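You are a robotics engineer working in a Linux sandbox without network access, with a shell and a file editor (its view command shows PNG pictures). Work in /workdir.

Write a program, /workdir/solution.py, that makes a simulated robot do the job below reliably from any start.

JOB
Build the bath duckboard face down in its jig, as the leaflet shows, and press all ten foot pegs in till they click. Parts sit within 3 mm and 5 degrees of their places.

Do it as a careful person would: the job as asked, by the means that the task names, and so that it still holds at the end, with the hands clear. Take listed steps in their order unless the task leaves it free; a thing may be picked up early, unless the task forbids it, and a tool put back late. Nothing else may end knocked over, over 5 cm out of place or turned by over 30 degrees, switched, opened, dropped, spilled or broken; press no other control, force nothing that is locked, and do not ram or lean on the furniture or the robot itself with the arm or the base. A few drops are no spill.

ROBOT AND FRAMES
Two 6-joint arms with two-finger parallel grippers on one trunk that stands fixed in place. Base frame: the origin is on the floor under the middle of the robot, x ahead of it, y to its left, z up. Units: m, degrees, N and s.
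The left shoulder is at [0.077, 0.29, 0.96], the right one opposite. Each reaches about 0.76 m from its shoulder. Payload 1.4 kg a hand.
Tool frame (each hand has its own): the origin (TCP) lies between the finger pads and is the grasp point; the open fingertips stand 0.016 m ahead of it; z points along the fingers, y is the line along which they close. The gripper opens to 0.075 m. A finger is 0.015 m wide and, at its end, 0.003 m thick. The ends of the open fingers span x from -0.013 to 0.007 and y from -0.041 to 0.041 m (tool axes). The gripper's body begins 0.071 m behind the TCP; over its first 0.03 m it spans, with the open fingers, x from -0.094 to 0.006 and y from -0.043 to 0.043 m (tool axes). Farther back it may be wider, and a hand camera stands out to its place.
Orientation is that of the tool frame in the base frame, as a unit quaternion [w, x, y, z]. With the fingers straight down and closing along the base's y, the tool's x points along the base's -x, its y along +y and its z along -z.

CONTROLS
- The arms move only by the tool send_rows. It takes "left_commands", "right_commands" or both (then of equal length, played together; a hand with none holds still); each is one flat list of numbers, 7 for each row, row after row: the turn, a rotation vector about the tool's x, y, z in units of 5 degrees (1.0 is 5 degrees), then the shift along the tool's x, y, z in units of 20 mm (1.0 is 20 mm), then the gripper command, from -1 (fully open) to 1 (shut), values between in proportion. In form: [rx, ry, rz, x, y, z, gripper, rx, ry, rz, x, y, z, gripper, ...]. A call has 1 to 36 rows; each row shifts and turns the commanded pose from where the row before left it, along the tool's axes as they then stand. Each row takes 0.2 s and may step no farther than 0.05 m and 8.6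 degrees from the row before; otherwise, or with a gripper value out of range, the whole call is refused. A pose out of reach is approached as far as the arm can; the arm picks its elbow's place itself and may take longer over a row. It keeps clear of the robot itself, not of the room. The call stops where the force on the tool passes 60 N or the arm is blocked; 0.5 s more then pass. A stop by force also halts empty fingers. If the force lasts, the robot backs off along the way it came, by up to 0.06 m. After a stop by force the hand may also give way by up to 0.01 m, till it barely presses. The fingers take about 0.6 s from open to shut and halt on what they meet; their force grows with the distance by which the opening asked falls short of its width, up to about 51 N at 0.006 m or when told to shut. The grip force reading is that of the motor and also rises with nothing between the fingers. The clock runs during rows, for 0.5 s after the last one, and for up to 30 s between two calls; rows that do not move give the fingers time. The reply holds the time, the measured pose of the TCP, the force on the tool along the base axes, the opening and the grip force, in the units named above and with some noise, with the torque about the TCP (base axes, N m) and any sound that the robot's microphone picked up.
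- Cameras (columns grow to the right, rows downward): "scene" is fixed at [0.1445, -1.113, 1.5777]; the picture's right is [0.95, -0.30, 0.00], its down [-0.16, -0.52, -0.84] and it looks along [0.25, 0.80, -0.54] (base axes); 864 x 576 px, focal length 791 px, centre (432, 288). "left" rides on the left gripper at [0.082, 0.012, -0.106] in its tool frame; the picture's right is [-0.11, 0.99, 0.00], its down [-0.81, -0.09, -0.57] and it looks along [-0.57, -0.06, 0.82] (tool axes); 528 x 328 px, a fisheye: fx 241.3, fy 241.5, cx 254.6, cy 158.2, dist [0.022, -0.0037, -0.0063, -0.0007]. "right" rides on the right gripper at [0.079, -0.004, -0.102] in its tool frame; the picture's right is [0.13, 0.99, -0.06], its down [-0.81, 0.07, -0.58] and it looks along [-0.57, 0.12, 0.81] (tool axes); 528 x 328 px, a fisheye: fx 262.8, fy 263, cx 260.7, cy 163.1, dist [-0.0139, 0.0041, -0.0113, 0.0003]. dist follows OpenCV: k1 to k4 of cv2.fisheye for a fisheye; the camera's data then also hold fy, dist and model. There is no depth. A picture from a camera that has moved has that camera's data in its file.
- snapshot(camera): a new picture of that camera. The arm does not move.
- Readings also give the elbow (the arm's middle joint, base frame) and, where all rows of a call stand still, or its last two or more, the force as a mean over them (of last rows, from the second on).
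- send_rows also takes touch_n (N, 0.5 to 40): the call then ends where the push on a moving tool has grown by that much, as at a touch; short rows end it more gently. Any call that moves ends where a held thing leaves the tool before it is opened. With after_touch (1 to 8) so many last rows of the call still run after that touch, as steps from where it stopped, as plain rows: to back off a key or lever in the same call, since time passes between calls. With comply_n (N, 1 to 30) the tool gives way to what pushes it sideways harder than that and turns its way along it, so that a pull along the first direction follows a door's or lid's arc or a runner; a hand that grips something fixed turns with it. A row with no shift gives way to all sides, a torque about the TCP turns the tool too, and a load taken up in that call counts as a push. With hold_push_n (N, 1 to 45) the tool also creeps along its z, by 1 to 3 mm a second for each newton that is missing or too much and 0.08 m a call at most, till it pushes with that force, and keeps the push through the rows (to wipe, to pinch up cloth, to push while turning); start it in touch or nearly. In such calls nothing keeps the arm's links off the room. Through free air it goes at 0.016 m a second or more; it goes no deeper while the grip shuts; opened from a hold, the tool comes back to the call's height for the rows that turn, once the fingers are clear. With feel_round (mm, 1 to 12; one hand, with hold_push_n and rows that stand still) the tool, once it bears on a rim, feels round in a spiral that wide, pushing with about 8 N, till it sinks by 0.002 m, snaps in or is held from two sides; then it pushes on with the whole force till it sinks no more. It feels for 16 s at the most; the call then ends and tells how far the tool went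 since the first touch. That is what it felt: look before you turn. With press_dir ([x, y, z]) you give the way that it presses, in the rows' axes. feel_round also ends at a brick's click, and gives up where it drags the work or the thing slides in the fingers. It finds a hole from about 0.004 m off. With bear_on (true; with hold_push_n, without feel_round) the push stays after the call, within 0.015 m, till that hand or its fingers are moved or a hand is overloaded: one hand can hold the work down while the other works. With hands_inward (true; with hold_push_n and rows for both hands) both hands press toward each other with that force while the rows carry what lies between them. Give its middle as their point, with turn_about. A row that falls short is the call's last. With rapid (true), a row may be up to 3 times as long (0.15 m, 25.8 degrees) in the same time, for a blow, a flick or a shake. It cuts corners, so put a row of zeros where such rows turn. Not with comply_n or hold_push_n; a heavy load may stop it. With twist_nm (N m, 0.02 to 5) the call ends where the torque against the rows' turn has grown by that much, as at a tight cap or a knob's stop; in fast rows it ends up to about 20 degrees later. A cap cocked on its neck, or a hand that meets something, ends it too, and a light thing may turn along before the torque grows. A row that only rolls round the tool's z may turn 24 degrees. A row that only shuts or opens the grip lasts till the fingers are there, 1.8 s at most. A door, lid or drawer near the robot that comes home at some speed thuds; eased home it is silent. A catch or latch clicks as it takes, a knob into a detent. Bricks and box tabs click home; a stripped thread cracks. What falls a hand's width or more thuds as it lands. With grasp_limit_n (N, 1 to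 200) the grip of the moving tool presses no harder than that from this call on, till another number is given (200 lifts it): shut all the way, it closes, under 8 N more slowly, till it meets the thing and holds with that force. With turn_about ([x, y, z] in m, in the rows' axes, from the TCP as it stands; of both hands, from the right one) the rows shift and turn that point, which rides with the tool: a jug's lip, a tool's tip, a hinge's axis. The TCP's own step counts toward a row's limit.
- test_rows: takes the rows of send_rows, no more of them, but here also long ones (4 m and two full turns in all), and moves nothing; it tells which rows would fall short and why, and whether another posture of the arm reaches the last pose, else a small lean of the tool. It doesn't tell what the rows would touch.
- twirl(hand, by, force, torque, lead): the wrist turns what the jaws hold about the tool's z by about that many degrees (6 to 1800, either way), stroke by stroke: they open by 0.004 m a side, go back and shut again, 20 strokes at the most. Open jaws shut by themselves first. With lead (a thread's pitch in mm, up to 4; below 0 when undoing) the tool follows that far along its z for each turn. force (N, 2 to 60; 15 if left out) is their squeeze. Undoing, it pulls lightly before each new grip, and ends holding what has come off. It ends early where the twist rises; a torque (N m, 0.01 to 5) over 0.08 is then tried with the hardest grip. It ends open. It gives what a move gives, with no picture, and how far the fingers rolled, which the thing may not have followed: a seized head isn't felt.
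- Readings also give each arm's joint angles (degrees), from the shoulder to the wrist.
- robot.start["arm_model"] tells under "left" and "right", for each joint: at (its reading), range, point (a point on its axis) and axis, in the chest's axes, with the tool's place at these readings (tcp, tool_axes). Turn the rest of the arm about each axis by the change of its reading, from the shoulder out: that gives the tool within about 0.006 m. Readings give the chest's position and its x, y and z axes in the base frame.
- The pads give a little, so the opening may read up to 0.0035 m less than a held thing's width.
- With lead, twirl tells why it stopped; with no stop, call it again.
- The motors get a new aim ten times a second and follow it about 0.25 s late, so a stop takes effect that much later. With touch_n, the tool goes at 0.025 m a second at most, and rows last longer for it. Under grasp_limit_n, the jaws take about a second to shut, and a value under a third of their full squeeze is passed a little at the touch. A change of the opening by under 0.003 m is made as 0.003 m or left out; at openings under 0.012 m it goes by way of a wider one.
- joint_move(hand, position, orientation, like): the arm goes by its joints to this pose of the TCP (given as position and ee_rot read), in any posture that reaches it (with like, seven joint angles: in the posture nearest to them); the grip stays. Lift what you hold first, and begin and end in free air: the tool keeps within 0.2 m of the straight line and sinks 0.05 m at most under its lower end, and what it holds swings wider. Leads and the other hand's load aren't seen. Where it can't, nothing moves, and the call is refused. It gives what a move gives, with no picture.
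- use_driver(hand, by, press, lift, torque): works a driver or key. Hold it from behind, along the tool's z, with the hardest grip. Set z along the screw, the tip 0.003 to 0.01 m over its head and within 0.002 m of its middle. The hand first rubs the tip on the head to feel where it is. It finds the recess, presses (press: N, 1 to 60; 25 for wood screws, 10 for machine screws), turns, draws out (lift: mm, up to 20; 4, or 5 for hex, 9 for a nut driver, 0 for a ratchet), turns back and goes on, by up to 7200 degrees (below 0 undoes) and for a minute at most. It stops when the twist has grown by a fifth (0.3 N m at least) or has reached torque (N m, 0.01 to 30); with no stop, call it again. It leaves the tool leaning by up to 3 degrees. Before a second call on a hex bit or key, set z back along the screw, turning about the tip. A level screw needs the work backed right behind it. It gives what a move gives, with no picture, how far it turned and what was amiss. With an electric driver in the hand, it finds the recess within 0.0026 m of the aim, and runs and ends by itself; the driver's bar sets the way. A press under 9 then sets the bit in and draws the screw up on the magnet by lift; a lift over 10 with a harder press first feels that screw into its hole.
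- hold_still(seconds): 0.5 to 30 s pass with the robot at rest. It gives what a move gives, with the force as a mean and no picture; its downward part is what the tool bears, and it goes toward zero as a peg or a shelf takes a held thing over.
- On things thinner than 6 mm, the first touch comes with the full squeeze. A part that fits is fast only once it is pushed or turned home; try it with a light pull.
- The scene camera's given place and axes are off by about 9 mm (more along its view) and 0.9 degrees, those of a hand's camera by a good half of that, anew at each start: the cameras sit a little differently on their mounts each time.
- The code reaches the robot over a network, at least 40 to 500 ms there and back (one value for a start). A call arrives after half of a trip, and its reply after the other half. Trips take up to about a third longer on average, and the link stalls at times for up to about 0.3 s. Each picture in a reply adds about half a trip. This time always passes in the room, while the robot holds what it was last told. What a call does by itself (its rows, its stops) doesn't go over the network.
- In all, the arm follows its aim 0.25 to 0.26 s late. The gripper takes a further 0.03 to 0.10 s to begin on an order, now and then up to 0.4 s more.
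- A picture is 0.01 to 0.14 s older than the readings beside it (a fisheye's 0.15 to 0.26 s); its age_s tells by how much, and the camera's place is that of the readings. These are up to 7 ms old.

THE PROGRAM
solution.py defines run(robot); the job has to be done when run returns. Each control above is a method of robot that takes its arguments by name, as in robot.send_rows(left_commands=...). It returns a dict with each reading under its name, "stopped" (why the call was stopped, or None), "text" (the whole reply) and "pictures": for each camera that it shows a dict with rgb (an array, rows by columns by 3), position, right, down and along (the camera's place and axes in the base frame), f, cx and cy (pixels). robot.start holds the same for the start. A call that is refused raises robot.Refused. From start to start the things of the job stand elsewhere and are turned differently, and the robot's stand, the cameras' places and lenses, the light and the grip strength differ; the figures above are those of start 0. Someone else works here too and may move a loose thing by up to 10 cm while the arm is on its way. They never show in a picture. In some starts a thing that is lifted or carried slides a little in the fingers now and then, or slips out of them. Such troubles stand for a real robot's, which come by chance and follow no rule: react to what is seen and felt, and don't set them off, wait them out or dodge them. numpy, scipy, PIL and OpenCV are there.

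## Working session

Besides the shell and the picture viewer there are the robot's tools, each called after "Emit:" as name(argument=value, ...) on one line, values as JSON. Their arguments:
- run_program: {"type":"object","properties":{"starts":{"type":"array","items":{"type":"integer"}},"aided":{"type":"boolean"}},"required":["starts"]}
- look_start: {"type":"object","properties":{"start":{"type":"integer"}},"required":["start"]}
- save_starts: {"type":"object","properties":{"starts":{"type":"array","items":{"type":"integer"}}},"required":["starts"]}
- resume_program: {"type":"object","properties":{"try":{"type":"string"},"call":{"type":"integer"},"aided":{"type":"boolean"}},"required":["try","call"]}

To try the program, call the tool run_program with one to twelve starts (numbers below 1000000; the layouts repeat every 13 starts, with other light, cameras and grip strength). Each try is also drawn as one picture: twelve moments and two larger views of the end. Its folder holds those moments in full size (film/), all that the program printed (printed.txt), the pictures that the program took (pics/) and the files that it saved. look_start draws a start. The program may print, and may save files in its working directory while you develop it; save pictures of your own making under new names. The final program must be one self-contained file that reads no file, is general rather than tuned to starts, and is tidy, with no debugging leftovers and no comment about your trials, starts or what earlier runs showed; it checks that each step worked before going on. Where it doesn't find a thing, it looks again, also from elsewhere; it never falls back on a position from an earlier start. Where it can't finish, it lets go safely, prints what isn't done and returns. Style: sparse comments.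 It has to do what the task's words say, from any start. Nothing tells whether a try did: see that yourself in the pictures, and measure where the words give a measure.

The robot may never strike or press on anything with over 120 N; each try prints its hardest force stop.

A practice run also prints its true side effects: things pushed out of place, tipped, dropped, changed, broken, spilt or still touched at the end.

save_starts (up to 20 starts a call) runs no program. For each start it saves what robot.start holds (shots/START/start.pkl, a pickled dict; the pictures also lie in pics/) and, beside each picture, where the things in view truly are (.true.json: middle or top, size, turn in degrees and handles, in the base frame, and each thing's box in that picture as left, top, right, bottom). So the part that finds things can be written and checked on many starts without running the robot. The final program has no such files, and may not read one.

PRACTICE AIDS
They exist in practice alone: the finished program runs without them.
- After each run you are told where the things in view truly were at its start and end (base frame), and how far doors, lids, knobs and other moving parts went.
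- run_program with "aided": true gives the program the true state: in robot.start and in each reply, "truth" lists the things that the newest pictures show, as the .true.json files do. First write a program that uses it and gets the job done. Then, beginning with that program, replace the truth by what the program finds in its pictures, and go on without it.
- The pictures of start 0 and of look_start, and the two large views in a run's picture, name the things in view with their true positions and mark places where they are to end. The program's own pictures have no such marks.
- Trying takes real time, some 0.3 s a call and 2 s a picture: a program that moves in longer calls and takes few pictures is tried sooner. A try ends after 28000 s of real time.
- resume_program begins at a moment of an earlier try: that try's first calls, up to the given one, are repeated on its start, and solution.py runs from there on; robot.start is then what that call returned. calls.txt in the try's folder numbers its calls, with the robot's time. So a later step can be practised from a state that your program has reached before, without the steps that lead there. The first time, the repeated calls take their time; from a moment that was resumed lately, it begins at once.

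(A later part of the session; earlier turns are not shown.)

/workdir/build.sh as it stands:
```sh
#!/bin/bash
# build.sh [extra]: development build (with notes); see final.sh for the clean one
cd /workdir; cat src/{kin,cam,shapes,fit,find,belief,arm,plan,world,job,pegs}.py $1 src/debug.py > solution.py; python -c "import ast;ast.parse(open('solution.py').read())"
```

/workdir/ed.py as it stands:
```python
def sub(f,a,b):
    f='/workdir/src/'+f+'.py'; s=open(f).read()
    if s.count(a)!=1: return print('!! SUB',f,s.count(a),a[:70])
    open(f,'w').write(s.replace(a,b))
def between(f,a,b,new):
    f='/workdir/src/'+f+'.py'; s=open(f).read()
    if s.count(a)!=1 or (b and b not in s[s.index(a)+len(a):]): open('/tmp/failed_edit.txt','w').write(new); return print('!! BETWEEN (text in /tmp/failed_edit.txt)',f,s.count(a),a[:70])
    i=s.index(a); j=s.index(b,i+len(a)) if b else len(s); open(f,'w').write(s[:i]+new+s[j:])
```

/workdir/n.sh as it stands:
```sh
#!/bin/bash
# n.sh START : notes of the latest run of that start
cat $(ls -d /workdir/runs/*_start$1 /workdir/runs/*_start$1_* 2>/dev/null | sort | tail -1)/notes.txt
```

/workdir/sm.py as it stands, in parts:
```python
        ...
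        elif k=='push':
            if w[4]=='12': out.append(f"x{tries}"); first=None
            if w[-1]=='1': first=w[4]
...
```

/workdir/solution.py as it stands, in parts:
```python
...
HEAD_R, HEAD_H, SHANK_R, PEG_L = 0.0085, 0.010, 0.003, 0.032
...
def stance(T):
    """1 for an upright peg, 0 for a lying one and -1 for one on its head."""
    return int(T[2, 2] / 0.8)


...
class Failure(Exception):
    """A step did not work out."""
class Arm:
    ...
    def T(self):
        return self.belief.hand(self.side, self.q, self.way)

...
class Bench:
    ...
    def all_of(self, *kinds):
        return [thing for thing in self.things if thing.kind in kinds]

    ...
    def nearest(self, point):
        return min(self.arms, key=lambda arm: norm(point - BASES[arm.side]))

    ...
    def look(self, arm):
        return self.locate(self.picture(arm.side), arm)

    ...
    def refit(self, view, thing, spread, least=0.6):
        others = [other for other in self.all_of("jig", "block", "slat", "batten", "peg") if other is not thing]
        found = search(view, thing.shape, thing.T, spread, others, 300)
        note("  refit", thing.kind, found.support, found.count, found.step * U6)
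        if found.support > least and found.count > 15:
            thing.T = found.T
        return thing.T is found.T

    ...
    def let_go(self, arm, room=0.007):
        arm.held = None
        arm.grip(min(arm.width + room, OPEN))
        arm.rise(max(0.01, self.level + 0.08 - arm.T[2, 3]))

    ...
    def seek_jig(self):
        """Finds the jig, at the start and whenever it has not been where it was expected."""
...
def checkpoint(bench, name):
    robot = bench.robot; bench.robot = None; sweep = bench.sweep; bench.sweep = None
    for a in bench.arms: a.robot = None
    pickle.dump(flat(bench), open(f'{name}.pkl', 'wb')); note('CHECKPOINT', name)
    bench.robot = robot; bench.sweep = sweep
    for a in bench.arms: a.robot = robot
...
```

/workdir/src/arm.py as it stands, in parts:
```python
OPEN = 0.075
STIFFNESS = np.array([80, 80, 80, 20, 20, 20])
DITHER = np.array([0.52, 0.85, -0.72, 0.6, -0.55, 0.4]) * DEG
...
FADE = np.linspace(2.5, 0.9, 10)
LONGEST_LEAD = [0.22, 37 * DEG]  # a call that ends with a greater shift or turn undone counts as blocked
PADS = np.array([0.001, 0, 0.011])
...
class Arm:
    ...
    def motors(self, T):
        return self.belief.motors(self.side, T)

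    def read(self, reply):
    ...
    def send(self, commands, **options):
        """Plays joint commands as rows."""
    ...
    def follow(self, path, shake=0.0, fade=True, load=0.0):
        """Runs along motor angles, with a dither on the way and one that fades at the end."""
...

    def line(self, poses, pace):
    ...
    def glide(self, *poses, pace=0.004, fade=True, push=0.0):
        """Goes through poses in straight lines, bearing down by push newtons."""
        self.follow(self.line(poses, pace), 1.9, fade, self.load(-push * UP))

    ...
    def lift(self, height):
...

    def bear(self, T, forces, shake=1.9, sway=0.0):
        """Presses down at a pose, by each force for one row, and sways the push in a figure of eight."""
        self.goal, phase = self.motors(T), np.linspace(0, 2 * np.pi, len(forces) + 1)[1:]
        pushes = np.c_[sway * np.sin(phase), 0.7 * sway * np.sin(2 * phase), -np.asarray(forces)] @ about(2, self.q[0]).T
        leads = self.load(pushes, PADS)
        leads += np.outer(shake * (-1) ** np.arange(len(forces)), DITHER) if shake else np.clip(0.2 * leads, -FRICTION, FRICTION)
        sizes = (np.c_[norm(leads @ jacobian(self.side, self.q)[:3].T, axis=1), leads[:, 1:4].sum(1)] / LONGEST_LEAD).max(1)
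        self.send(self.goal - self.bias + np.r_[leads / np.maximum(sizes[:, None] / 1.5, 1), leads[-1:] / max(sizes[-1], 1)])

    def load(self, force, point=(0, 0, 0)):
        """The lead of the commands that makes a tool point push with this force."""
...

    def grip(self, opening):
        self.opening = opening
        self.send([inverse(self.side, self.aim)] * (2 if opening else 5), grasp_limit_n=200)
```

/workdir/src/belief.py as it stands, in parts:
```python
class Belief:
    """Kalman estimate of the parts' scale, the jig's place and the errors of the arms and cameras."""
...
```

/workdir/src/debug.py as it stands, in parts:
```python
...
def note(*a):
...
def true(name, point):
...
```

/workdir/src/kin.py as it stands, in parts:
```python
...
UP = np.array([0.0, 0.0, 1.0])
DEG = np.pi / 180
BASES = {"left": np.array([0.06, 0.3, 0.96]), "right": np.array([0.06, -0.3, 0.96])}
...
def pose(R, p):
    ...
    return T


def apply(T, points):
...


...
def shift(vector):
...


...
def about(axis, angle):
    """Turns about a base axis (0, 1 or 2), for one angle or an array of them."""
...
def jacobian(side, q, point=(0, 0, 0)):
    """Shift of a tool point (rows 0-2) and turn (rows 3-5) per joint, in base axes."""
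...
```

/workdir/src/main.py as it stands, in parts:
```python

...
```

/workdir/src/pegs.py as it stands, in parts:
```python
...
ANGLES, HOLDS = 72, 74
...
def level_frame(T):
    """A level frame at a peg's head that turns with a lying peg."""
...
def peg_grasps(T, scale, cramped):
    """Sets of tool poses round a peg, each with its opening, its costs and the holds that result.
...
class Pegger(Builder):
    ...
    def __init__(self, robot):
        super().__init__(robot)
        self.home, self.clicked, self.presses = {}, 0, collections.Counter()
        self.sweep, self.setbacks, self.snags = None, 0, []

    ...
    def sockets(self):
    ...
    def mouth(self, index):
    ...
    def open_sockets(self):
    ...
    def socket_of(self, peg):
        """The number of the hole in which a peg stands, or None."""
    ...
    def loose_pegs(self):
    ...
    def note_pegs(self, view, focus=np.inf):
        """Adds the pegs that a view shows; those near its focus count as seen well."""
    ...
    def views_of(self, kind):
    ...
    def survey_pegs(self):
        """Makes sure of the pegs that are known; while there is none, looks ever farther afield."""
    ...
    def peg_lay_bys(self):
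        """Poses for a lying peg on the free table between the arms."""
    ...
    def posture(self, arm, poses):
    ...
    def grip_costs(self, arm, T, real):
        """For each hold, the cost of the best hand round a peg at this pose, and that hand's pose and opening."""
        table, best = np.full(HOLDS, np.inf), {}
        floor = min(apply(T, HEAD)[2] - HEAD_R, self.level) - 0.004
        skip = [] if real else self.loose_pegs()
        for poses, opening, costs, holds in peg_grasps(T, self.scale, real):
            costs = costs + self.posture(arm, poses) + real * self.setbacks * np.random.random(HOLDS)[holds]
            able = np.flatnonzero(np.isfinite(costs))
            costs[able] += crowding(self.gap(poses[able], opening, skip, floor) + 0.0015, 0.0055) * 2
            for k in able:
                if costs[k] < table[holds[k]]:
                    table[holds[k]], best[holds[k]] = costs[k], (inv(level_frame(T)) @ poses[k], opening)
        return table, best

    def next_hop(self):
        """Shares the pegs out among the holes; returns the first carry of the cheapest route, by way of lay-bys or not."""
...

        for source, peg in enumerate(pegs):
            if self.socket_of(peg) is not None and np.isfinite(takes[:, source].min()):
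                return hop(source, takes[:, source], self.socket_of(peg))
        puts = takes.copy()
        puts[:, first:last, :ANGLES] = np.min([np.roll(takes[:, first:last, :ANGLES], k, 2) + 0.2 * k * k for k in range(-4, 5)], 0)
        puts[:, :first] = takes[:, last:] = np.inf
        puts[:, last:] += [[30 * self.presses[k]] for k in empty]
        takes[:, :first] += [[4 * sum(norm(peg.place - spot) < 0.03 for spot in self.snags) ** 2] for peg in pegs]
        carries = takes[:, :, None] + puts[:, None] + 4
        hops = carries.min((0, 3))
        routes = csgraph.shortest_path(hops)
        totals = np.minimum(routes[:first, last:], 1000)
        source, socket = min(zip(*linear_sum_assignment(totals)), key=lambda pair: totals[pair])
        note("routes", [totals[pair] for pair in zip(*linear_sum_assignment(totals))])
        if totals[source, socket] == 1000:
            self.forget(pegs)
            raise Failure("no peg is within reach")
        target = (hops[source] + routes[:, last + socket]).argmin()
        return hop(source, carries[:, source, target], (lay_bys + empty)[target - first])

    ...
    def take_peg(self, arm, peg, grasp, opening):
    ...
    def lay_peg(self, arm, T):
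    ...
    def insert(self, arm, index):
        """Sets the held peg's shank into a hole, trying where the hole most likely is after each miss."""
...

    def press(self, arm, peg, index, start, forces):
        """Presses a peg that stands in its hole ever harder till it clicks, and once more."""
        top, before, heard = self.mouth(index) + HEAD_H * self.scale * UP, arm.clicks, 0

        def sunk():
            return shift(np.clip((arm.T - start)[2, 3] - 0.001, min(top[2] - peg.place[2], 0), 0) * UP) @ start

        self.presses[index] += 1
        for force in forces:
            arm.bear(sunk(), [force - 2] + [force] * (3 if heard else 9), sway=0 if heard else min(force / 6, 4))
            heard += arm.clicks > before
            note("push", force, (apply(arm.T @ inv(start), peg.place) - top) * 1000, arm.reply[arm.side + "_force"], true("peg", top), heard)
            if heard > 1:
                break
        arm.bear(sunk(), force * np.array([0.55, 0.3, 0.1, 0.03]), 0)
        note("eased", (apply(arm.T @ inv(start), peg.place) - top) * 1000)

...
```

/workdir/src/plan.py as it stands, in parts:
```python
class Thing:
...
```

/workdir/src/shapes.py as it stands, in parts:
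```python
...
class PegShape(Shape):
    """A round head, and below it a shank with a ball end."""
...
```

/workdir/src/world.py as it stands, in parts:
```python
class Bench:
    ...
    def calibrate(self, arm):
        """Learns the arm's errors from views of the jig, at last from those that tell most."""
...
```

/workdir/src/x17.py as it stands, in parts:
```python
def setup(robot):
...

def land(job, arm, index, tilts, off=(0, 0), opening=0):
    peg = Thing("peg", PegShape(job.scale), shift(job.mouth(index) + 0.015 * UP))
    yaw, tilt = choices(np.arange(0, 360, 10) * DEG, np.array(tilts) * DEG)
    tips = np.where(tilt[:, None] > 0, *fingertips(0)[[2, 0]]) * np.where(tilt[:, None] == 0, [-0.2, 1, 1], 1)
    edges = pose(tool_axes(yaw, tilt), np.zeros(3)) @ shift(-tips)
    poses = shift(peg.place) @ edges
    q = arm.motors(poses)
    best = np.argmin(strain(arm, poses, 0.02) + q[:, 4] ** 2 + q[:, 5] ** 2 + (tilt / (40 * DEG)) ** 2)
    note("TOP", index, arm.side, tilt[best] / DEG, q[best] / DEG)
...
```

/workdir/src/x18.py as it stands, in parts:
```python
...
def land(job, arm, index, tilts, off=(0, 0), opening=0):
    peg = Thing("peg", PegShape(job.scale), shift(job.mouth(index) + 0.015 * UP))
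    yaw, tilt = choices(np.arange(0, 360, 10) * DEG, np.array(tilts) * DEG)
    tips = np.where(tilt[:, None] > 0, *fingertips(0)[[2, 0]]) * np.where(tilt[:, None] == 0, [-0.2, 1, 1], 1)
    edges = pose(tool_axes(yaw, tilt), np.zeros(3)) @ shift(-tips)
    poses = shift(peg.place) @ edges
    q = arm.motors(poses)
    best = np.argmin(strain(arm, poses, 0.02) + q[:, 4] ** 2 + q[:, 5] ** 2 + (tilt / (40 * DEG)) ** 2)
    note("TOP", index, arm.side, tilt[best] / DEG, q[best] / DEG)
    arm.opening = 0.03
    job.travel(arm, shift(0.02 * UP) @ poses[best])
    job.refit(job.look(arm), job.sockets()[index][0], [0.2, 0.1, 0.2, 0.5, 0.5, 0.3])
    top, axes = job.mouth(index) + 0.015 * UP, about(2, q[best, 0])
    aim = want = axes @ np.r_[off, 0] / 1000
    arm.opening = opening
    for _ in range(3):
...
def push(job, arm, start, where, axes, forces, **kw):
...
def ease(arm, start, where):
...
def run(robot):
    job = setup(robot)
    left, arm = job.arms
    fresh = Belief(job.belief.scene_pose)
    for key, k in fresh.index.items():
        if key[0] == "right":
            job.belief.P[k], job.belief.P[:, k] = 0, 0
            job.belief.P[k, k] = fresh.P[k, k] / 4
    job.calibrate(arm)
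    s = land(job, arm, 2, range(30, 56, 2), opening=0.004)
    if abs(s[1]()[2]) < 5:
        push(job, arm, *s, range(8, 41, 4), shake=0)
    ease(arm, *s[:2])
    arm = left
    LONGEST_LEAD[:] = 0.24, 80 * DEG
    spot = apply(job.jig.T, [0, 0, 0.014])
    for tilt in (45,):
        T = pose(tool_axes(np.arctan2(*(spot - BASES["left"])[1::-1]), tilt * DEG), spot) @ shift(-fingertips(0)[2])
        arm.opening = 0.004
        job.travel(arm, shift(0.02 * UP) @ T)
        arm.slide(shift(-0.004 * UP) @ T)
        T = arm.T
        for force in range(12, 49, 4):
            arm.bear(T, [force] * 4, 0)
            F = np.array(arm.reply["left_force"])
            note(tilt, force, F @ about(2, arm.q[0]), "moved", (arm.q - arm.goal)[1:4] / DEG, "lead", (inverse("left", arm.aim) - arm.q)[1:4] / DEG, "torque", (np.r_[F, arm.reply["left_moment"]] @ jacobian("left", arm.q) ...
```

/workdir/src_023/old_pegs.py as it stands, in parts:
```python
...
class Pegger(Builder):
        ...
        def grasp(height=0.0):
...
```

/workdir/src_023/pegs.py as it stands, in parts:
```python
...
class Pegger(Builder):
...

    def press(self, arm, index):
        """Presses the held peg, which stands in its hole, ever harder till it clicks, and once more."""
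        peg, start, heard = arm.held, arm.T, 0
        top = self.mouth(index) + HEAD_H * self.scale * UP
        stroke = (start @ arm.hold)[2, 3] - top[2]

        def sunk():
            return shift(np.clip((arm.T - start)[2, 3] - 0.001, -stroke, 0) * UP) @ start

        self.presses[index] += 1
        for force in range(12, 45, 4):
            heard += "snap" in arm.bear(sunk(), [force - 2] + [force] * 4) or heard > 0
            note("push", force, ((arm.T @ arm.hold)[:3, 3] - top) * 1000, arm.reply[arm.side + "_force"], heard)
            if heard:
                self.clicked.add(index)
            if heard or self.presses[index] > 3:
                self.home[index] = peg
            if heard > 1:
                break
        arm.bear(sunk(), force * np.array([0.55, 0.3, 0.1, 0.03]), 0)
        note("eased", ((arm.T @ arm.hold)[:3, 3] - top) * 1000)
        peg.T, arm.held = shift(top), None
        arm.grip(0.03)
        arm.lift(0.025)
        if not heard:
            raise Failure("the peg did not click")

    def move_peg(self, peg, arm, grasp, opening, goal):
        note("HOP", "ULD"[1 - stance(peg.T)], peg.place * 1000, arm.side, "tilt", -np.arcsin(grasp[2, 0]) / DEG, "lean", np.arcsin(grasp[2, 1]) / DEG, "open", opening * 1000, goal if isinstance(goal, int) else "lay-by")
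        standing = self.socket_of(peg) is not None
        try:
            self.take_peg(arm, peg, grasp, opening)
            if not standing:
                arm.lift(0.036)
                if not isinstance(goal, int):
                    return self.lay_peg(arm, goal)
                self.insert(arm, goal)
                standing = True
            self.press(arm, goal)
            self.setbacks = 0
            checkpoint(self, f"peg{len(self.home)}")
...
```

```bash
cd /workdir && ./n.sh 5 | grep -v "stops so" | grep -v " jig " | cut -c1-170 | head -60
```

```text
c14 t1985 p-1 mount right [0.01 -0.07 -0.00 -0.05 0.00 0.06] [0.86 0.83 0.86 0.76]
c23 t2022 p7 TOP 2 right 48.00 [43.6 67.2 49.8 14.8 6.1 -1.1]
c26 t2032 p8   refit batten 0.86 49 [0.00 0.04 0.17 0.17 0.89 -0.57]
c28 t2036 p8 above [-0.17 1.9 5.7] landed [1.3 1.9 0.48]
c31 t2042 p8 above [-2.2 -0.72 2.6] landed [-0.86 0.35 0.64]
c32 t2043 p8 touch [-1.2 1.0 -0.07]
c34 t2046 p9 push 8 [3.8 0.88 -1.6] [-6.4 0.13 7.9] [0.72 -0.21 -1.6] 0
c35 t2049 p9 push 12 [7.6 0.36 -6.4] [-0.92 0.19 10.0] [1.2 0.88 -4.5] 0
c36 t2052 p9 push 16 [10.5 -0.22 -10.4] [2.0 0.54 11.9] [2.1 0.33 -5.4] 0
c37 t2054 p9 push 20 [11.0 1.4 -13.0] [3.3 0.15 15.1] [2.3 0.73 -6.3] 0
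c38 t2057 p9 push 24 [13.2 0.09 -16.3] [-1.7 -0.46 16.7] [2.9 0.63 -7.3] 0
c39 t2060 p9 push 28 [13.5 0.08 -15.7] [-1.9 1.0 15.7] [2.6 1.5 -8.3] 0
c40 t2064 p9 push 32 [13.6 -0.63 -16.1] [-3.1 0.70 14.7] [2.9 0.62 -7.4] 0
c41 t2067 p9 push 36 [14.7 1.3 -19.4] [7.4 0.39 12.8] [3.3 1.00 -8.6] 0
c42 t2067 p9   slack right 0.47 28 [-0.07 -0.02 0.27 3.1 3.4 -4.3] 4.44
c43 t2071 p10 push 40 [15.8 0.45 -17.9] [-2.0 0.80 14.3] [3.5 0.19 -8.0] 0
c44 t2073 p10 eased [11.1 0.29 -1.6]
c51 t2097 p10 45 12 [0.35 -0.24 13.7] moved [0.45 0.20 -0.70] lead [4.0 2.8 6.5] torque [-5.8 -4.0 -2.0]
c52 t2099 p10 45 16 [0.56 -0.81 15.3] moved [1.4 0.82 -3.7] lead [4.5 3.0 11.3] torque [-6.6 -4.6 -2.4]
c53 t2101 p10 45 20 [-0.56 -1.3 17.2] moved [1.9 1.1 -4.7] lead [5.3 3.5 14.4] torque [-7.2 -4.7 -2.6]
c54 t2102 p10 45 24 [2.9 -1.5 20.6] moved [2.1 1.4 -5.2] lead [6.3 4.1 16.9] torque [-9.3 -7.1 -3.8]
c55 t2104 p10 45 28 [2.3 -1.3 22.2] moved [2.6 1.7 -5.8] lead [7.1 4.6 19.4] torque [-9.9 -7.3 -4.0]
c56 t2105 p10 45 32 [1.6 -0.72 25.9] moved [3.0 1.8 -6.1] lead [7.9 5.3 21.5] torque [-11.4 -8.0 -4.4]
c57 t2107 p10 45 36 [1.4 -0.86 28.3] moved [3.3 2.1 -7.1] lead [8.8 5.7 24.4] torque [-12.4 -8.6 -4.8]
c58 t2109 p10 SAID stopped in row 5 (left hand): the arm was blocked (hand on something outside); the commanded pose is now the measured one
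c58 t2109 p10 STOP stopped in row 5 (left hand): the arm was blocked (hand on something outside); the commanded pose is now the measured one
c58 t2109 p10 Traceback (most recent call last):
  File "solution.py", line 1987, in run
    try: inner(Spy(robot))
         ~~~~~^^^^^^^^^^^^
  File "solution.py", line 1918, in run
    arm.bear(T, [force] * 4, 0)
    ~~~~~~~~^^^^^^^^^^^^^^^^^^^
  File "solution.py", line 835, in bear
    self.send(self.goal - self.bias + np.r_[leads / np.maximum(sizes[:, None] / 1.5, 1), leads[-1:] / max(sizes[-1], 1)])
    ~~~~~~~~~^^^^^^^^^^^^^^^^^^^^^^^^^^^^^^^^^^^^^^^^^^^^^^^^^^^^^^^^^^^^^^^^^^^^^^^^^^^^^^^^^^^^^^^^^^^^^^^^^^^^^^^^^^^^
  File "solution.py", line 772, in send
    raise Failure(self.reply["stopped"])
<run_path>.Failure: stopped in row 5 (left hand): the arm was blocked (hand on something outside); the commanded pose is now the measured one

c58 t2109 p10 real 430.03 cpu 4.67
```

```bash
cd /workdir
cat > e1.py <<'E'
from ed import *
sub('arm','[80, 80, 80, 20, 20, 20]','[80, 80, 80, 10, 10, 10]')
between('x18','    arm = left\n',None,'''    s = land(job, left, 9, [10], opening=0.004)
    push(job, left, *s, range(12, 45, 4), shake=0)
    ease(left, *s[:2])
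''')
sub('x18','(tilt / (40 * DEG)) ** 2','(tilt / (15 * DEG)) ** 2')
E
python e1.py; ./build.sh src/x18.py
```

```text
(no output)
```

Emit:
resume_program(try="023_start5", call=714)

```text
start 5: the program ran to its end; ended at 2051 s after 36 calls; force stops 1, the hardest at 90 N; side effects: the hand isn't clear of db slat4; picture: runs/033_start5/film.png
truly, at the start (base frame, m): duckboard jig middle [0.504, 0.227, 0.757], turned -66.0 degrees; cypress slat middle [0.444, 0.397, 0.749], turned -171.0 degrees; cypress slat middle [0.423, 0.451, 0.749], turned -166.0 degrees; cypress slat middle [0.416, 0.497, 0.749], turned 16.0 degrees; cypress slat middle [0.389, 0.568, 0.749], turned -165.0 degrees; cypress slat middle [0.395, 0.618, 0.749], turned -164.0 degrees; notched batten middle [0.324, 0.06, 0.744], turned -174.0 degrees; notched batten middle [0.531, -0.008, 0.751], turned 102.0 degrees; foot peg middle [0.439, -0.076, 0.761], turned -31.0 degrees; foot peg middle [0.452, -0.127, 0.761], turned -54.0 degrees; foot peg middle [0.459, -0.158, 0.761], turned -19.0 degrees; foot peg middle [0.498, -0.052, 0.762], turned 39.0 degrees; foot peg middle [0.509, -0.095, 0.762], turned -16.0 degrees; foot peg middle [0.525, -0.158, 0.761], turned 144.0 degrees; foot peg middle [0.646, -0.032, 0.751], turned -106.0 degrees; foot peg middle [0.651, -0.105, 0.751], turned 157.0 degrees
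truly, at the end (base frame, m): duckboard jig middle [0.507, 0.228, 0.757], turned -66.0 degrees; cypress slat middle [0.58, 0.259, 0.759], turned 114.0 degrees; cypress slat middle [0.543, 0.244, 0.759], turned 114.0 degrees; cypress slat middle [0.507, 0.228, 0.759], turned -66.0 degrees; cypress slat middle [0.435, 0.196, 0.759], turned 114.0 degrees; cypress slat middle [0.471, 0.212, 0.759], turned 114.0 degrees; notched batten middle [0.532, 0.172, 0.77], turned -66.0 degrees; notched batten middle [0.483, 0.284, 0.77], turned 113.0 degrees; foot peg middle [0.446, 0.268, 0.773], turned -41.0 degrees; foot peg middle [0.483, 0.284, 0.774], turned -11.0 degrees; foot peg middle [0.459, 0.14, 0.773], turned 14.0 degrees; foot peg middle [0.518, 0.3, 0.773], turned 78.0 degrees; foot peg middle [0.41, 0.252, 0.773], turned 15.0 degrees; foot peg middle [0.495, 0.156, 0.774], turned 176.0 degrees; foot peg middle [0.568, 0.188, 0.773], turned -128.0 degrees; foot peg middle [0.532, 0.172, 0.779], turned -137.0 degrees
f.send(self.goal - self.bias + np.r_[leads / np.maximum(sizes[:, None] / 1.5, 1), leads[-1:] / max(sizes[-1], 1)])
    ~~~~~~~~~^^^^^^^^^^^^^^^^^^^^^^^^^^^^^^^^^^^^^^^^^^^^^^^^^^^^^^^^^^^^^^^^^^^^^^^^^^^^^^^^^^^^^^^^^^^^^^^^^^^^^^^^^^^^
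  File "solution.py", line 772, in send
    raise Failure(self.reply["stopped"])
<run_path>.Failure: stopped in row 11 (right hand): the force on the tool passed its limit at 90 N (the readings are from after the stop); the commanded pose is now the measured one
```

```bash
cd /workdir && ./n.sh 5 | grep -v "stops so" | grep -v " jig " | cut -c1-170 | head -40
```

```text
c14 t1985 p-1 mount right [-0.01 -0.07 -0.03 -0.05 -0.01 0.06] [0.86 0.82 0.88 0.74]
c26 t2026 p7 TOP 2 right 46.00 [43.6 69.4 44.4 19.8 6.0 -1.1]
c29 t2036 p8   refit batten 0.86 49 [0.03 0.03 0.14 0.21 0.58 -0.48]
c31 t2041 p8 above [-2.0 -1.6 3.0] landed [-0.15 -0.92 0.91]
c32 t2042 p8 touch [-1.5 -0.23 -0.76]
c34 t2045 p9 push 8 [-2.2 -2.0 -1.8] [-2.2 0.44 7.9] [0.49 -0.82 1.2] 0
c35 t2048 p9 push 12 [-1.1 -4.1 -4.9] [-1.8 -0.54 11.7] [0.47 0.22 -0.29] 0
c36 t2051 p9 SAID stopped in row 11 (right hand): the force on the tool passed its limit at 90 N (the readings are from after the stop); the commanded pose is now the mea
c36 t2051 p9 STOP stopped in row 11 (right hand): the force on the tool passed its limit at 90 N (the readings are from after the stop); the commanded pose is now the mea
c36 t2051 p9 Traceback (most recent call last):
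  File "solution.py", line 1977, in run
    try: inner(Spy(robot))
         ~~~~~^^^^^^^^^^^^
  File "solution.py", line 1906, in run
    push(job, arm, *s, range(8, 41, 4), shake=0)
    ~~~~^^^^^^^^^^^^^^^^^^^^^^^^^^^^^^^^^^^^^^^^
  File "solution.py", line 1881, in push
    arm.bear(start, [force - 2] + [force] * 9, sway=force / 12, **kw)
    ~~~~~~~~^^^^^^^^^^^^^^^^^^^^^^^^^^^^^^^^^^^^^^^^^^^^^^^^^^^^^^^^^
  File "solution.py", line 835, in bear
    self.send(self.goal - self.bias + np.r_[leads / np.maximum(sizes[:, None] / 1.5, 1), leads[-1:] / max(sizes[-1], 1)])
    ~~~~~~~~~^^^^^^^^^^^^^^^^^^^^^^^^^^^^^^^^^^^^^^^^^^^^^^^^^^^^^^^^^^^^^^^^^^^^^^^^^^^^^^^^^^^^^^^^^^^^^^^^^^^^^^^^^^^^
  File "solution.py", line 772, in send
    raise Failure(self.reply["stopped"])
<run_path>.Failure: stopped in row 11 (right hand): the force on the tool passed its limit at 90 N (the readings are from after the stop); the commanded pose is now the m

c36 t2051 p9 real 166.37 cpu 4.12
```

```bash
cd /workdir
cat > e1.py <<'E'
from ed import *
between('arm','    def bear(self','    def grip(self','''    def bear(self, poses, forces, shake=0.0):
        """Presses down by each force for one row, at one pose or at one for each."""
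        path = self.motors(poses) + np.zeros((len(forces), 1))
        J = np.array([jacobian(self.side, q, PADS)[:3] for q in path])
        leads = -np.c_[forces] * J[:, 2] / STIFFNESS
        sizes = np.max([norm(J @ leads[..., None], axis=1) / LONGEST_LEAD, leads[:, 1:4].sum(1, keepdims=True) / WIDEST_LEAD], 0)
        dither = np.outer(shake * (-1) ** np.arange(len(forces)), DITHER)
        self.goal = path[-1]
        self.send(np.r_[path + leads / np.maximum(sizes / 1.45, 1) + dither, (path + leads / np.maximum(sizes, 1))[-1:]] - self.bias)

''')
between('arm','LONGEST_LEAD =','PADS =','LONGEST_LEAD, WIDEST_LEAD = 0.22, 37 * DEG  # a call that ends farther from its command counts as blocked\n')
sub('arm','self.follow(self.line(poses, pace), 1.9, fade, self.load(-push * UP))','self.follow(self.line(poses, pace), 1.9, fade, -push * jacobian(self.side, self.q)[2] / STIFFNESS)')
s=open('src/x17.py').read()
s=s[:s.index('def land(')]+'''def twisted(job, arm, index, tilt):
    peg = Thing("peg", PegShape(job.scale), shift(job.mouth(index) + 0.015 * UP))
    job.things.append(peg)
    poses, opening, costs, holds = next(peg_grasps(peg.T, job.scale, False))
    best = np.argmin(job.posture(arm, poses) + 100 * np.abs(-np.arcsin(poses[:, 2, 0]) - tilt * DEG))
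    job.take_peg(arm, peg, inv(level_frame(peg.T)) @ poses[best], opening)
    start, before, centre = arm.T, arm.clicks, peg.place
    arm.held = None
    for force in (10, 14, 18, 21, 24, 24, 26, 26, 28, 28, 30, 32):
        turns = pose(about(2, 12 * DEG * np.sin(np.linspace(0, 2 * np.pi, 13)[1:])), centre - 0.004 * UP)
        arm.bear(turns @ shift(-centre) @ start, [force] * 12, 1.0)
        note("push", force, (apply(arm.T @ inv(start), centre) - centre) @ about(2, arm.q[0]) * 1000, arm.reply[arm.side + "_force"] @ about(2, arm.q[0]), (arm.q - arm.goal)[1:4] / DEG, true("peg", centre), arm.clicks - before)
        if arm.clicks > before:
            break
    arm.bear(start, [15, 8, 3, 1])
    note("eased", (apply(arm.T @ inv(start), centre) - centre) @ about(2, arm.q[0]) * 1000)
    arm.grip(0.03)
    arm.lift(0.025)


def run(robot):
    job = setup(robot)
    left, arm = job.arms
    fresh = Belief(job.belief.scene_pose)
    for key, k in fresh.index.items():
        if key[0] in BASES:
            job.belief.P[k], job.belief.P[:, k] = 0, 0
            job.belief.P[k, k] = fresh.P[k, k] / 4
    job.calibrate(left)
    twisted(job, left, 9, 20)
    job.calibrate(arm)
    twisted(job, arm, 2, 50)
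'''
open('src/x19.py','w').write(s)
E
python e1.py; ./build.sh src/x19.py
```

```text
(no output)
```

Emit:
resume_program(try="023_start5", call=714, aided=true)

```text
start 5: the program ran to its end; ended at 2165 s after 70 calls; force stops 0; side effects: the hand isn't clear of db foot7; picture: runs/034_start5/film.png
truly, at the start (base frame, m): duckboard jig middle [0.504, 0.227, 0.757], turned -66.0 degrees; cypress slat middle [0.444, 0.397, 0.749], turned -171.0 degrees; cypress slat middle [0.423, 0.451, 0.749], turned -166.0 degrees; cypress slat middle [0.416, 0.497, 0.749], turned 16.0 degrees; cypress slat middle [0.389, 0.568, 0.749], turned -165.0 degrees; cypress slat middle [0.395, 0.618, 0.749], turned -164.0 degrees; notched batten middle [0.324, 0.06, 0.744], turned -174.0 degrees; notched batten middle [0.531, -0.008, 0.751], turned 102.0 degrees; foot peg middle [0.439, -0.076, 0.761], turned -31.0 degrees; foot peg middle [0.452, -0.127, 0.761], turned -54.0 degrees; foot peg middle [0.459, -0.158, 0.761], turned -19.0 degrees; foot peg middle [0.498, -0.052, 0.762], turned 39.0 degrees; foot peg middle [0.509, -0.095, 0.762], turned -16.0 degrees; foot peg middle [0.525, -0.158, 0.761], turned 144.0 degrees; foot peg middle [0.646, -0.032, 0.751], turned -106.0 degrees; foot peg middle [0.651, -0.105, 0.751], turned 157.0 degrees
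truly, at the end (base frame, m): duckboard jig middle [0.507, 0.228, 0.757], turned -66.0 degrees; cypress slat middle [0.579, 0.259, 0.759], turned 114.0 degrees; cypress slat middle [0.543, 0.243, 0.759], turned 114.0 degrees; cypress slat middle [0.507, 0.227, 0.759], turned -66.0 degrees; cypress slat middle [0.434, 0.196, 0.759], turned 114.0 degrees; cypress slat middle [0.471, 0.212, 0.759], turned 114.0 degrees; notched batten middle [0.531, 0.171, 0.77], turned -66.0 degrees; notched batten middle [0.482, 0.283, 0.77], turned 114.0 degrees; foot peg middle [0.446, 0.268, 0.773], turned -41.0 degrees; foot peg middle [0.482, 0.283, 0.774], turned -11.0 degrees; foot peg middle [0.459, 0.14, 0.773], turned 14.0 degrees; foot peg middle [0.518, 0.299, 0.773], turned 78.0 degrees; foot peg middle [0.41, 0.252, 0.773], turned 15.0 degrees; foot peg middle [0.495, 0.156, 0.774], turned 176.0 degrees; foot peg middle [0.568, 0.187, 0.773], turned -128.0 degrees; foot peg middle [0.531, 0.171, 0.773], turned -135.0 degrees
```

```bash
cd /workdir && ./n.sh 5 | grep -v "stops so" | grep -v " jig " | cut -c1-170 | head -50
```

```text
c10 t1963 p-1 mount left [-0.02 -0.08 0.01 -0.01 0.02 -0.06] [0.95 0.91 0.91 0.89]
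c16 t1986 p4   slack left 0.68 25 [-0.02 -0.04 0.06 0.62 -1.1 -0.11] 0.05
c19 t1999 p5   slack left 0.58 87 [-0.03 -0.26 0.09 -0.21 -0.84 0.14] 0.61
c24 t2018 p8   refit batten 1.00 21 [-0.00 -0.02 -0.09 0.16 -0.35 0.11]
c24 t2018 p8   refit peg 0.67 24 [-0.01 -0.22 0.00 0.22 -0.05 -0.09]
c26 t2024 p8 at grasp [-0.11 0.52 0.08 1.9 -0.50 -0.14] dz -0.50
c27 t2026 p8 closed 14.50
c27 t2026 p8 hold [0.70 0.00 15.5] 19.30
c28 t2029 p8 push 10 [-1.2 -1.2 -2.2] [2.7 0.06 10.3] [-0.40 0.04 0.31] [518.0 299.0 773.0] 0
c29 t2032 p8 push 14 [-1.8 -0.47 -4.0] [1.7 0.77 14.6] [-0.31 0.32 0.01] [518.0 299.0 773.0] 0
c30 t2035 p8 push 18 [-3.8 -1.9 -5.6] [-3.4 0.66 16.8] [-0.16 0.36 0.32] [518.0 299.0 773.0] 0
c31 t2038 p8 push 21 [-4.6 -1.9 -7.3] [1.7 0.37 18.2] [0.05 0.37 0.34] [518.0 299.0 773.0] 0
c32 t2042 p8 SAID heard: snap
c32 t2042 p8 push 24 [-7.1 -2.0 -14.3] [-0.49 0.51 19.8] [0.98 0.27 0.44] [518.0 299.0 773.0] 1
c33 t2043 p8 eased [-1.4 0.11 -5.7]
c47 t2093 p8 mount right [0.01 -0.12 0.04 -0.01 0.00 -0.07] [0.82 0.79 0.86 0.77]
c60 t2140 p17   refit batten 0.92 35 [0.02 0.03 0.10 -0.01 0.67 -0.21]
c60 t2140 p17   refit peg 0.68 27 [0.39 -1.1 -0.00 0.24 -0.32 1.1]
c62 t2145 p17 at grasp [0.05 0.16 0.02 0.26 0.38 -0.62] dz 0.20
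c63 t2147 p17 closed 14.40
c63 t2147 p17 hold [4.8 0.00 15.2] 48.72
c64 t2150 p17 push 10 [-2.5 -0.85 -5.0] [-1.8 1.2 9.8] [-0.20 0.32 0.44] [532.0 172.0 779.0] 0
c65 t2154 p17 push 14 [-3.7 -0.81 -8.0] [-1.5 0.73 13.3] [0.06 0.24 0.66] [532.0 172.0 778.0] 0
c66 t2157 p17 push 18 [-4.6 -1.0 -10.8] [2.1 1.1 16.4] [0.39 -0.02 1.0] [532.0 172.0 778.0] 0
c67 t2160 p17 SAID heard: snap
c67 t2160 p17 push 21 [-5.4 -1.1 -15.9] [-4.0 0.61 15.9] [0.65 0.69 0.03] [532.0 171.0 773.0] 1
c68 t2162 p17 eased [-1.2 0.85 -6.5]
c70 t2165 p17 real 384.53 cpu 10.85
```

```bash
cd /workdir
cp src/pegs.py src/old_top.py; cat > e1.py <<'E'
from ed import *
between('pegs','    def press(self, arm, peg',None,'''    def press(self, arm, index):
        """Presses the held peg ever harder till it clicks, twisting it to and fro so that it does not bind."""
        peg, arm.held, before = arm.held, None, arm.clicks
        top = (arm.T @ arm.hold)[:3, 3]
        twist = about(2, 12 * DEG * np.sin(np.arange(1, 13) * np.pi / 6))
        poses = pose(twist, [*top[:2], self.mouth(index)[2] + HEAD_H + 0.002]) @ shift(-top) @ arm.T
        self.presses[index] += 1
        for force in (15, 19, 22, 24, 24, 27, 27, 31):
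            arm.bear(poses, np.full(len(poses), force), 1.0)
            note("push", force, ((arm.T @ arm.hold)[:3, 3] - self.mouth(index) - HEAD_H * UP) @ about(2, arm.q[0]) * 1000, arm.reply[arm.side + "_force"] @ about(2, arm.q[0]), true("peg", top), arm.clicks - before)
            if arm.clicks > before:
                break
        arm.bear(poses[-1], force * np.array([1, 1, 0.55, 0.3, 0.1, 0.03]))
        peg.T = arm.T @ arm.hold
        note("eased", (peg.place - self.mouth(index) - HEAD_H * UP) * 1000)
        if arm.clicks == before and self.refit(self.look(arm), peg, [2, 10, 0.1, 3, 0.5, 5], 0.7) and self.socket_of(peg) is None:
            arm.held, arm.hold = peg, inv(arm.T) @ peg.T
            raise Failure("the peg is not in its hole")
        peg.T = shift(self.mouth(index) + (HEAD_H + 0.005) * UP)
        arm.grip(0.03)
        arm.lift(0.025)

    def release_peg(self, arm, peg):
        """Lays down a peg that is still held, or else just draws the hand back."""
        peg.sure = False
        if arm.held:
            peg.T = arm.T @ arm.hold
        if arm.held and arm.width > 0.002:
            with contextlib.suppress(Failure):
                arm.lift(0.03)
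                return self.lay_peg(arm, max(self.peg_lay_bys(), key=lambda T: T[0, 2] - norm(T[:3, 3] - BASES[arm.side])))
        with contextlib.suppress(Failure):
            self.let_go(arm, 0.012)

    def move_peg(self, peg, arm, grasp, opening, goal):
        note("HOP", "ULD"[1 - stance(peg.T)], peg.place * 1000, arm.side, "tilt", -np.arcsin(grasp[2, 0]) / DEG, "lean", np.arcsin(grasp[2, 1]) / DEG, "open", opening * 1000, goal if isinstance(goal, int) else "lay-by")
        source, before, standing = peg.place, arm.clicks, self.socket_of(peg) is not None
        try:
            self.take_peg(arm, peg, grasp, opening)
            if not standing:
                arm.lift(0.036)
                if not isinstance(goal, int):
                    return self.lay_peg(arm, goal)
                self.insert(arm, goal)
            self.press(arm, goal)
        except Failure as trouble:
            note("FAILED", trouble, arm.width * 1000)
            self.snags.append(source)
            self.release_peg(arm, peg)
        if isinstance(goal, int) and (arm.clicks > before or self.presses[goal] > 4):
            self.home[goal], peg.T, self.sweep = peg, shift(self.mouth(goal) + HEAD_H * self.scale * UP), None
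            self.clicked += arm.clicks > before
            checkpoint(self, f"peg{len(self.home)}")

    def press_all(self):
        for view in self.views_of("block"):
            self.note_pegs(view)
            if len(self.all_of("peg")) >= len(self.sockets()):
                break
        for _ in range(60):
            if not self.open_sockets():
                return
            self.seek_jig()
            with contextlib.suppress(Failure):
                self.survey_pegs()
                if not self.loose_pegs():
                    return
                self.move_peg(*self.next_hop())
''')
sub('pegs','self.sweep, self.setbacks, self.snags = None, 0, []','self.sweep, self.snags = None, []')
sub('pegs','''        takes[:, :first] += [[4 * sum(norm(peg.place - spot) < 0.03 for spot in self.snags) ** 2] for peg in pegs]
''','')
sub('pegs','''        skip = [] if real else self.loose_pegs()
''','''        skip = [] if real else self.loose_pegs()
        snags = real * sum(norm(T[:3, 3] - spot) < 0.03 for spot in self.snags)
''')
sub('pegs','real * self.setbacks * np.random.random(HOLDS)[holds]','snags * (snags + 1.5 * np.random.random(HOLDS)[holds])')
sub('pegs','''        source, socket = min(zip(*linear_sum_assignment(totals)), key=lambda pair: totals[pair])
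''','''        # The arms press least hard at the far holes, so these come first, while the parts can still give.
        far = [100 * max(norm((self.mouth(k) - BASES[self.nearest(self.mouth(k)).side])[:2]), 0.55) for k in empty]
        source, socket = min(zip(*linear_sum_assignment(totals)), key=lambda pair: (totals - far)[pair])
''')
E
python e1.py; sed -i "s/if w\[4\]=='12'/if w[4]=='15'/" sm.py; ./build.sh src/main.py; python -m pyflakes solution.py 2>/dev/null | head
```

```text
(no output)
```

Emit:
run_program(starts=[100,102,103,104,105,106,107,108,109,110,111,112])

```text
start 100: the simulator could not run this start; take another

start 102: the simulator could not run this start; take another

start 103: the simulator could not run this start; take another

start 104: the simulator could not run this start; take another

start 105: the simulator could not run this start; take another

start 106: the simulator could not run this start; take another

start 107: the simulator could not run this start; take another

start 108: the simulator could not run this start; take another

start 109: the simulator could not run this start; take another

start 110: the simulator could not run this start; take another

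start 111: the simulator could not run this start; take another

start 112: the simulator could not run this start; take another
```

```bash
cd /workdir; ls -d runs/03[4-9]*; ls -la runs/035_start100 2>/dev/null; df -h /workdir /tmp | cat; du -sh runs; free -g; python -c "
import runpy,os
os.chdir('/tmp'); m=runpy.run_path('/workdir/solution.py'); print('loads', 'run' in m)"
```

```text
runs/034_start5
runs/035_start100
runs/035_start102
runs/035_start103
runs/035_start104
runs/035_start105
runs/035_start106
runs/035_start107
runs/035_start108
runs/035_start109
runs/035_start110
runs/035_start111
runs/035_start112
total 1304
drwxr-xr-x  4 agent agent   4096 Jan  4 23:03 .
drwxr-xr-x 83 agent agent   4096 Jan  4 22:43 ..
drwxr-xr-x  2 agent agent  20480 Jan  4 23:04 .link
-rw-r--r--  1 agent agent 187432 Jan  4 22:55 batten.pkl
-rw-r--r--  1 agent agent  27450 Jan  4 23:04 notes.txt
-rw-r--r--  1 agent agent 193904 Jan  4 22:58 peg1.pkl
-rw-r--r--  1 agent agent 193911 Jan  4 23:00 peg2.pkl
-rw-r--r--  1 agent agent 193926 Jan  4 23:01 peg3.pkl
-rw-r--r--  1 agent agent 193955 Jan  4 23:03 peg4.pkl
drwxr-xr-x  2 agent agent  12288 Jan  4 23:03 pics
-rw-r--r--  1 agent agent      0 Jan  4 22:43 printed.txt
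-rw-r--r--  1 agent agent 187271 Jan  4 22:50 slat.pkl
-rw-r--r--  1 agent agent  94911 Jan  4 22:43 solution.py
Filesystem      Size  Used Avail Use% Mounted on
/dev/vda        252G  5.4G   76G   7% /
/dev/vda        252G  5.4G   76G   7% /
3.4G	runs
               total        used        free      shared  buff/cache   available
Mem:               3           0           3           0           0           3
Swap:              0           0           0
loads True
```

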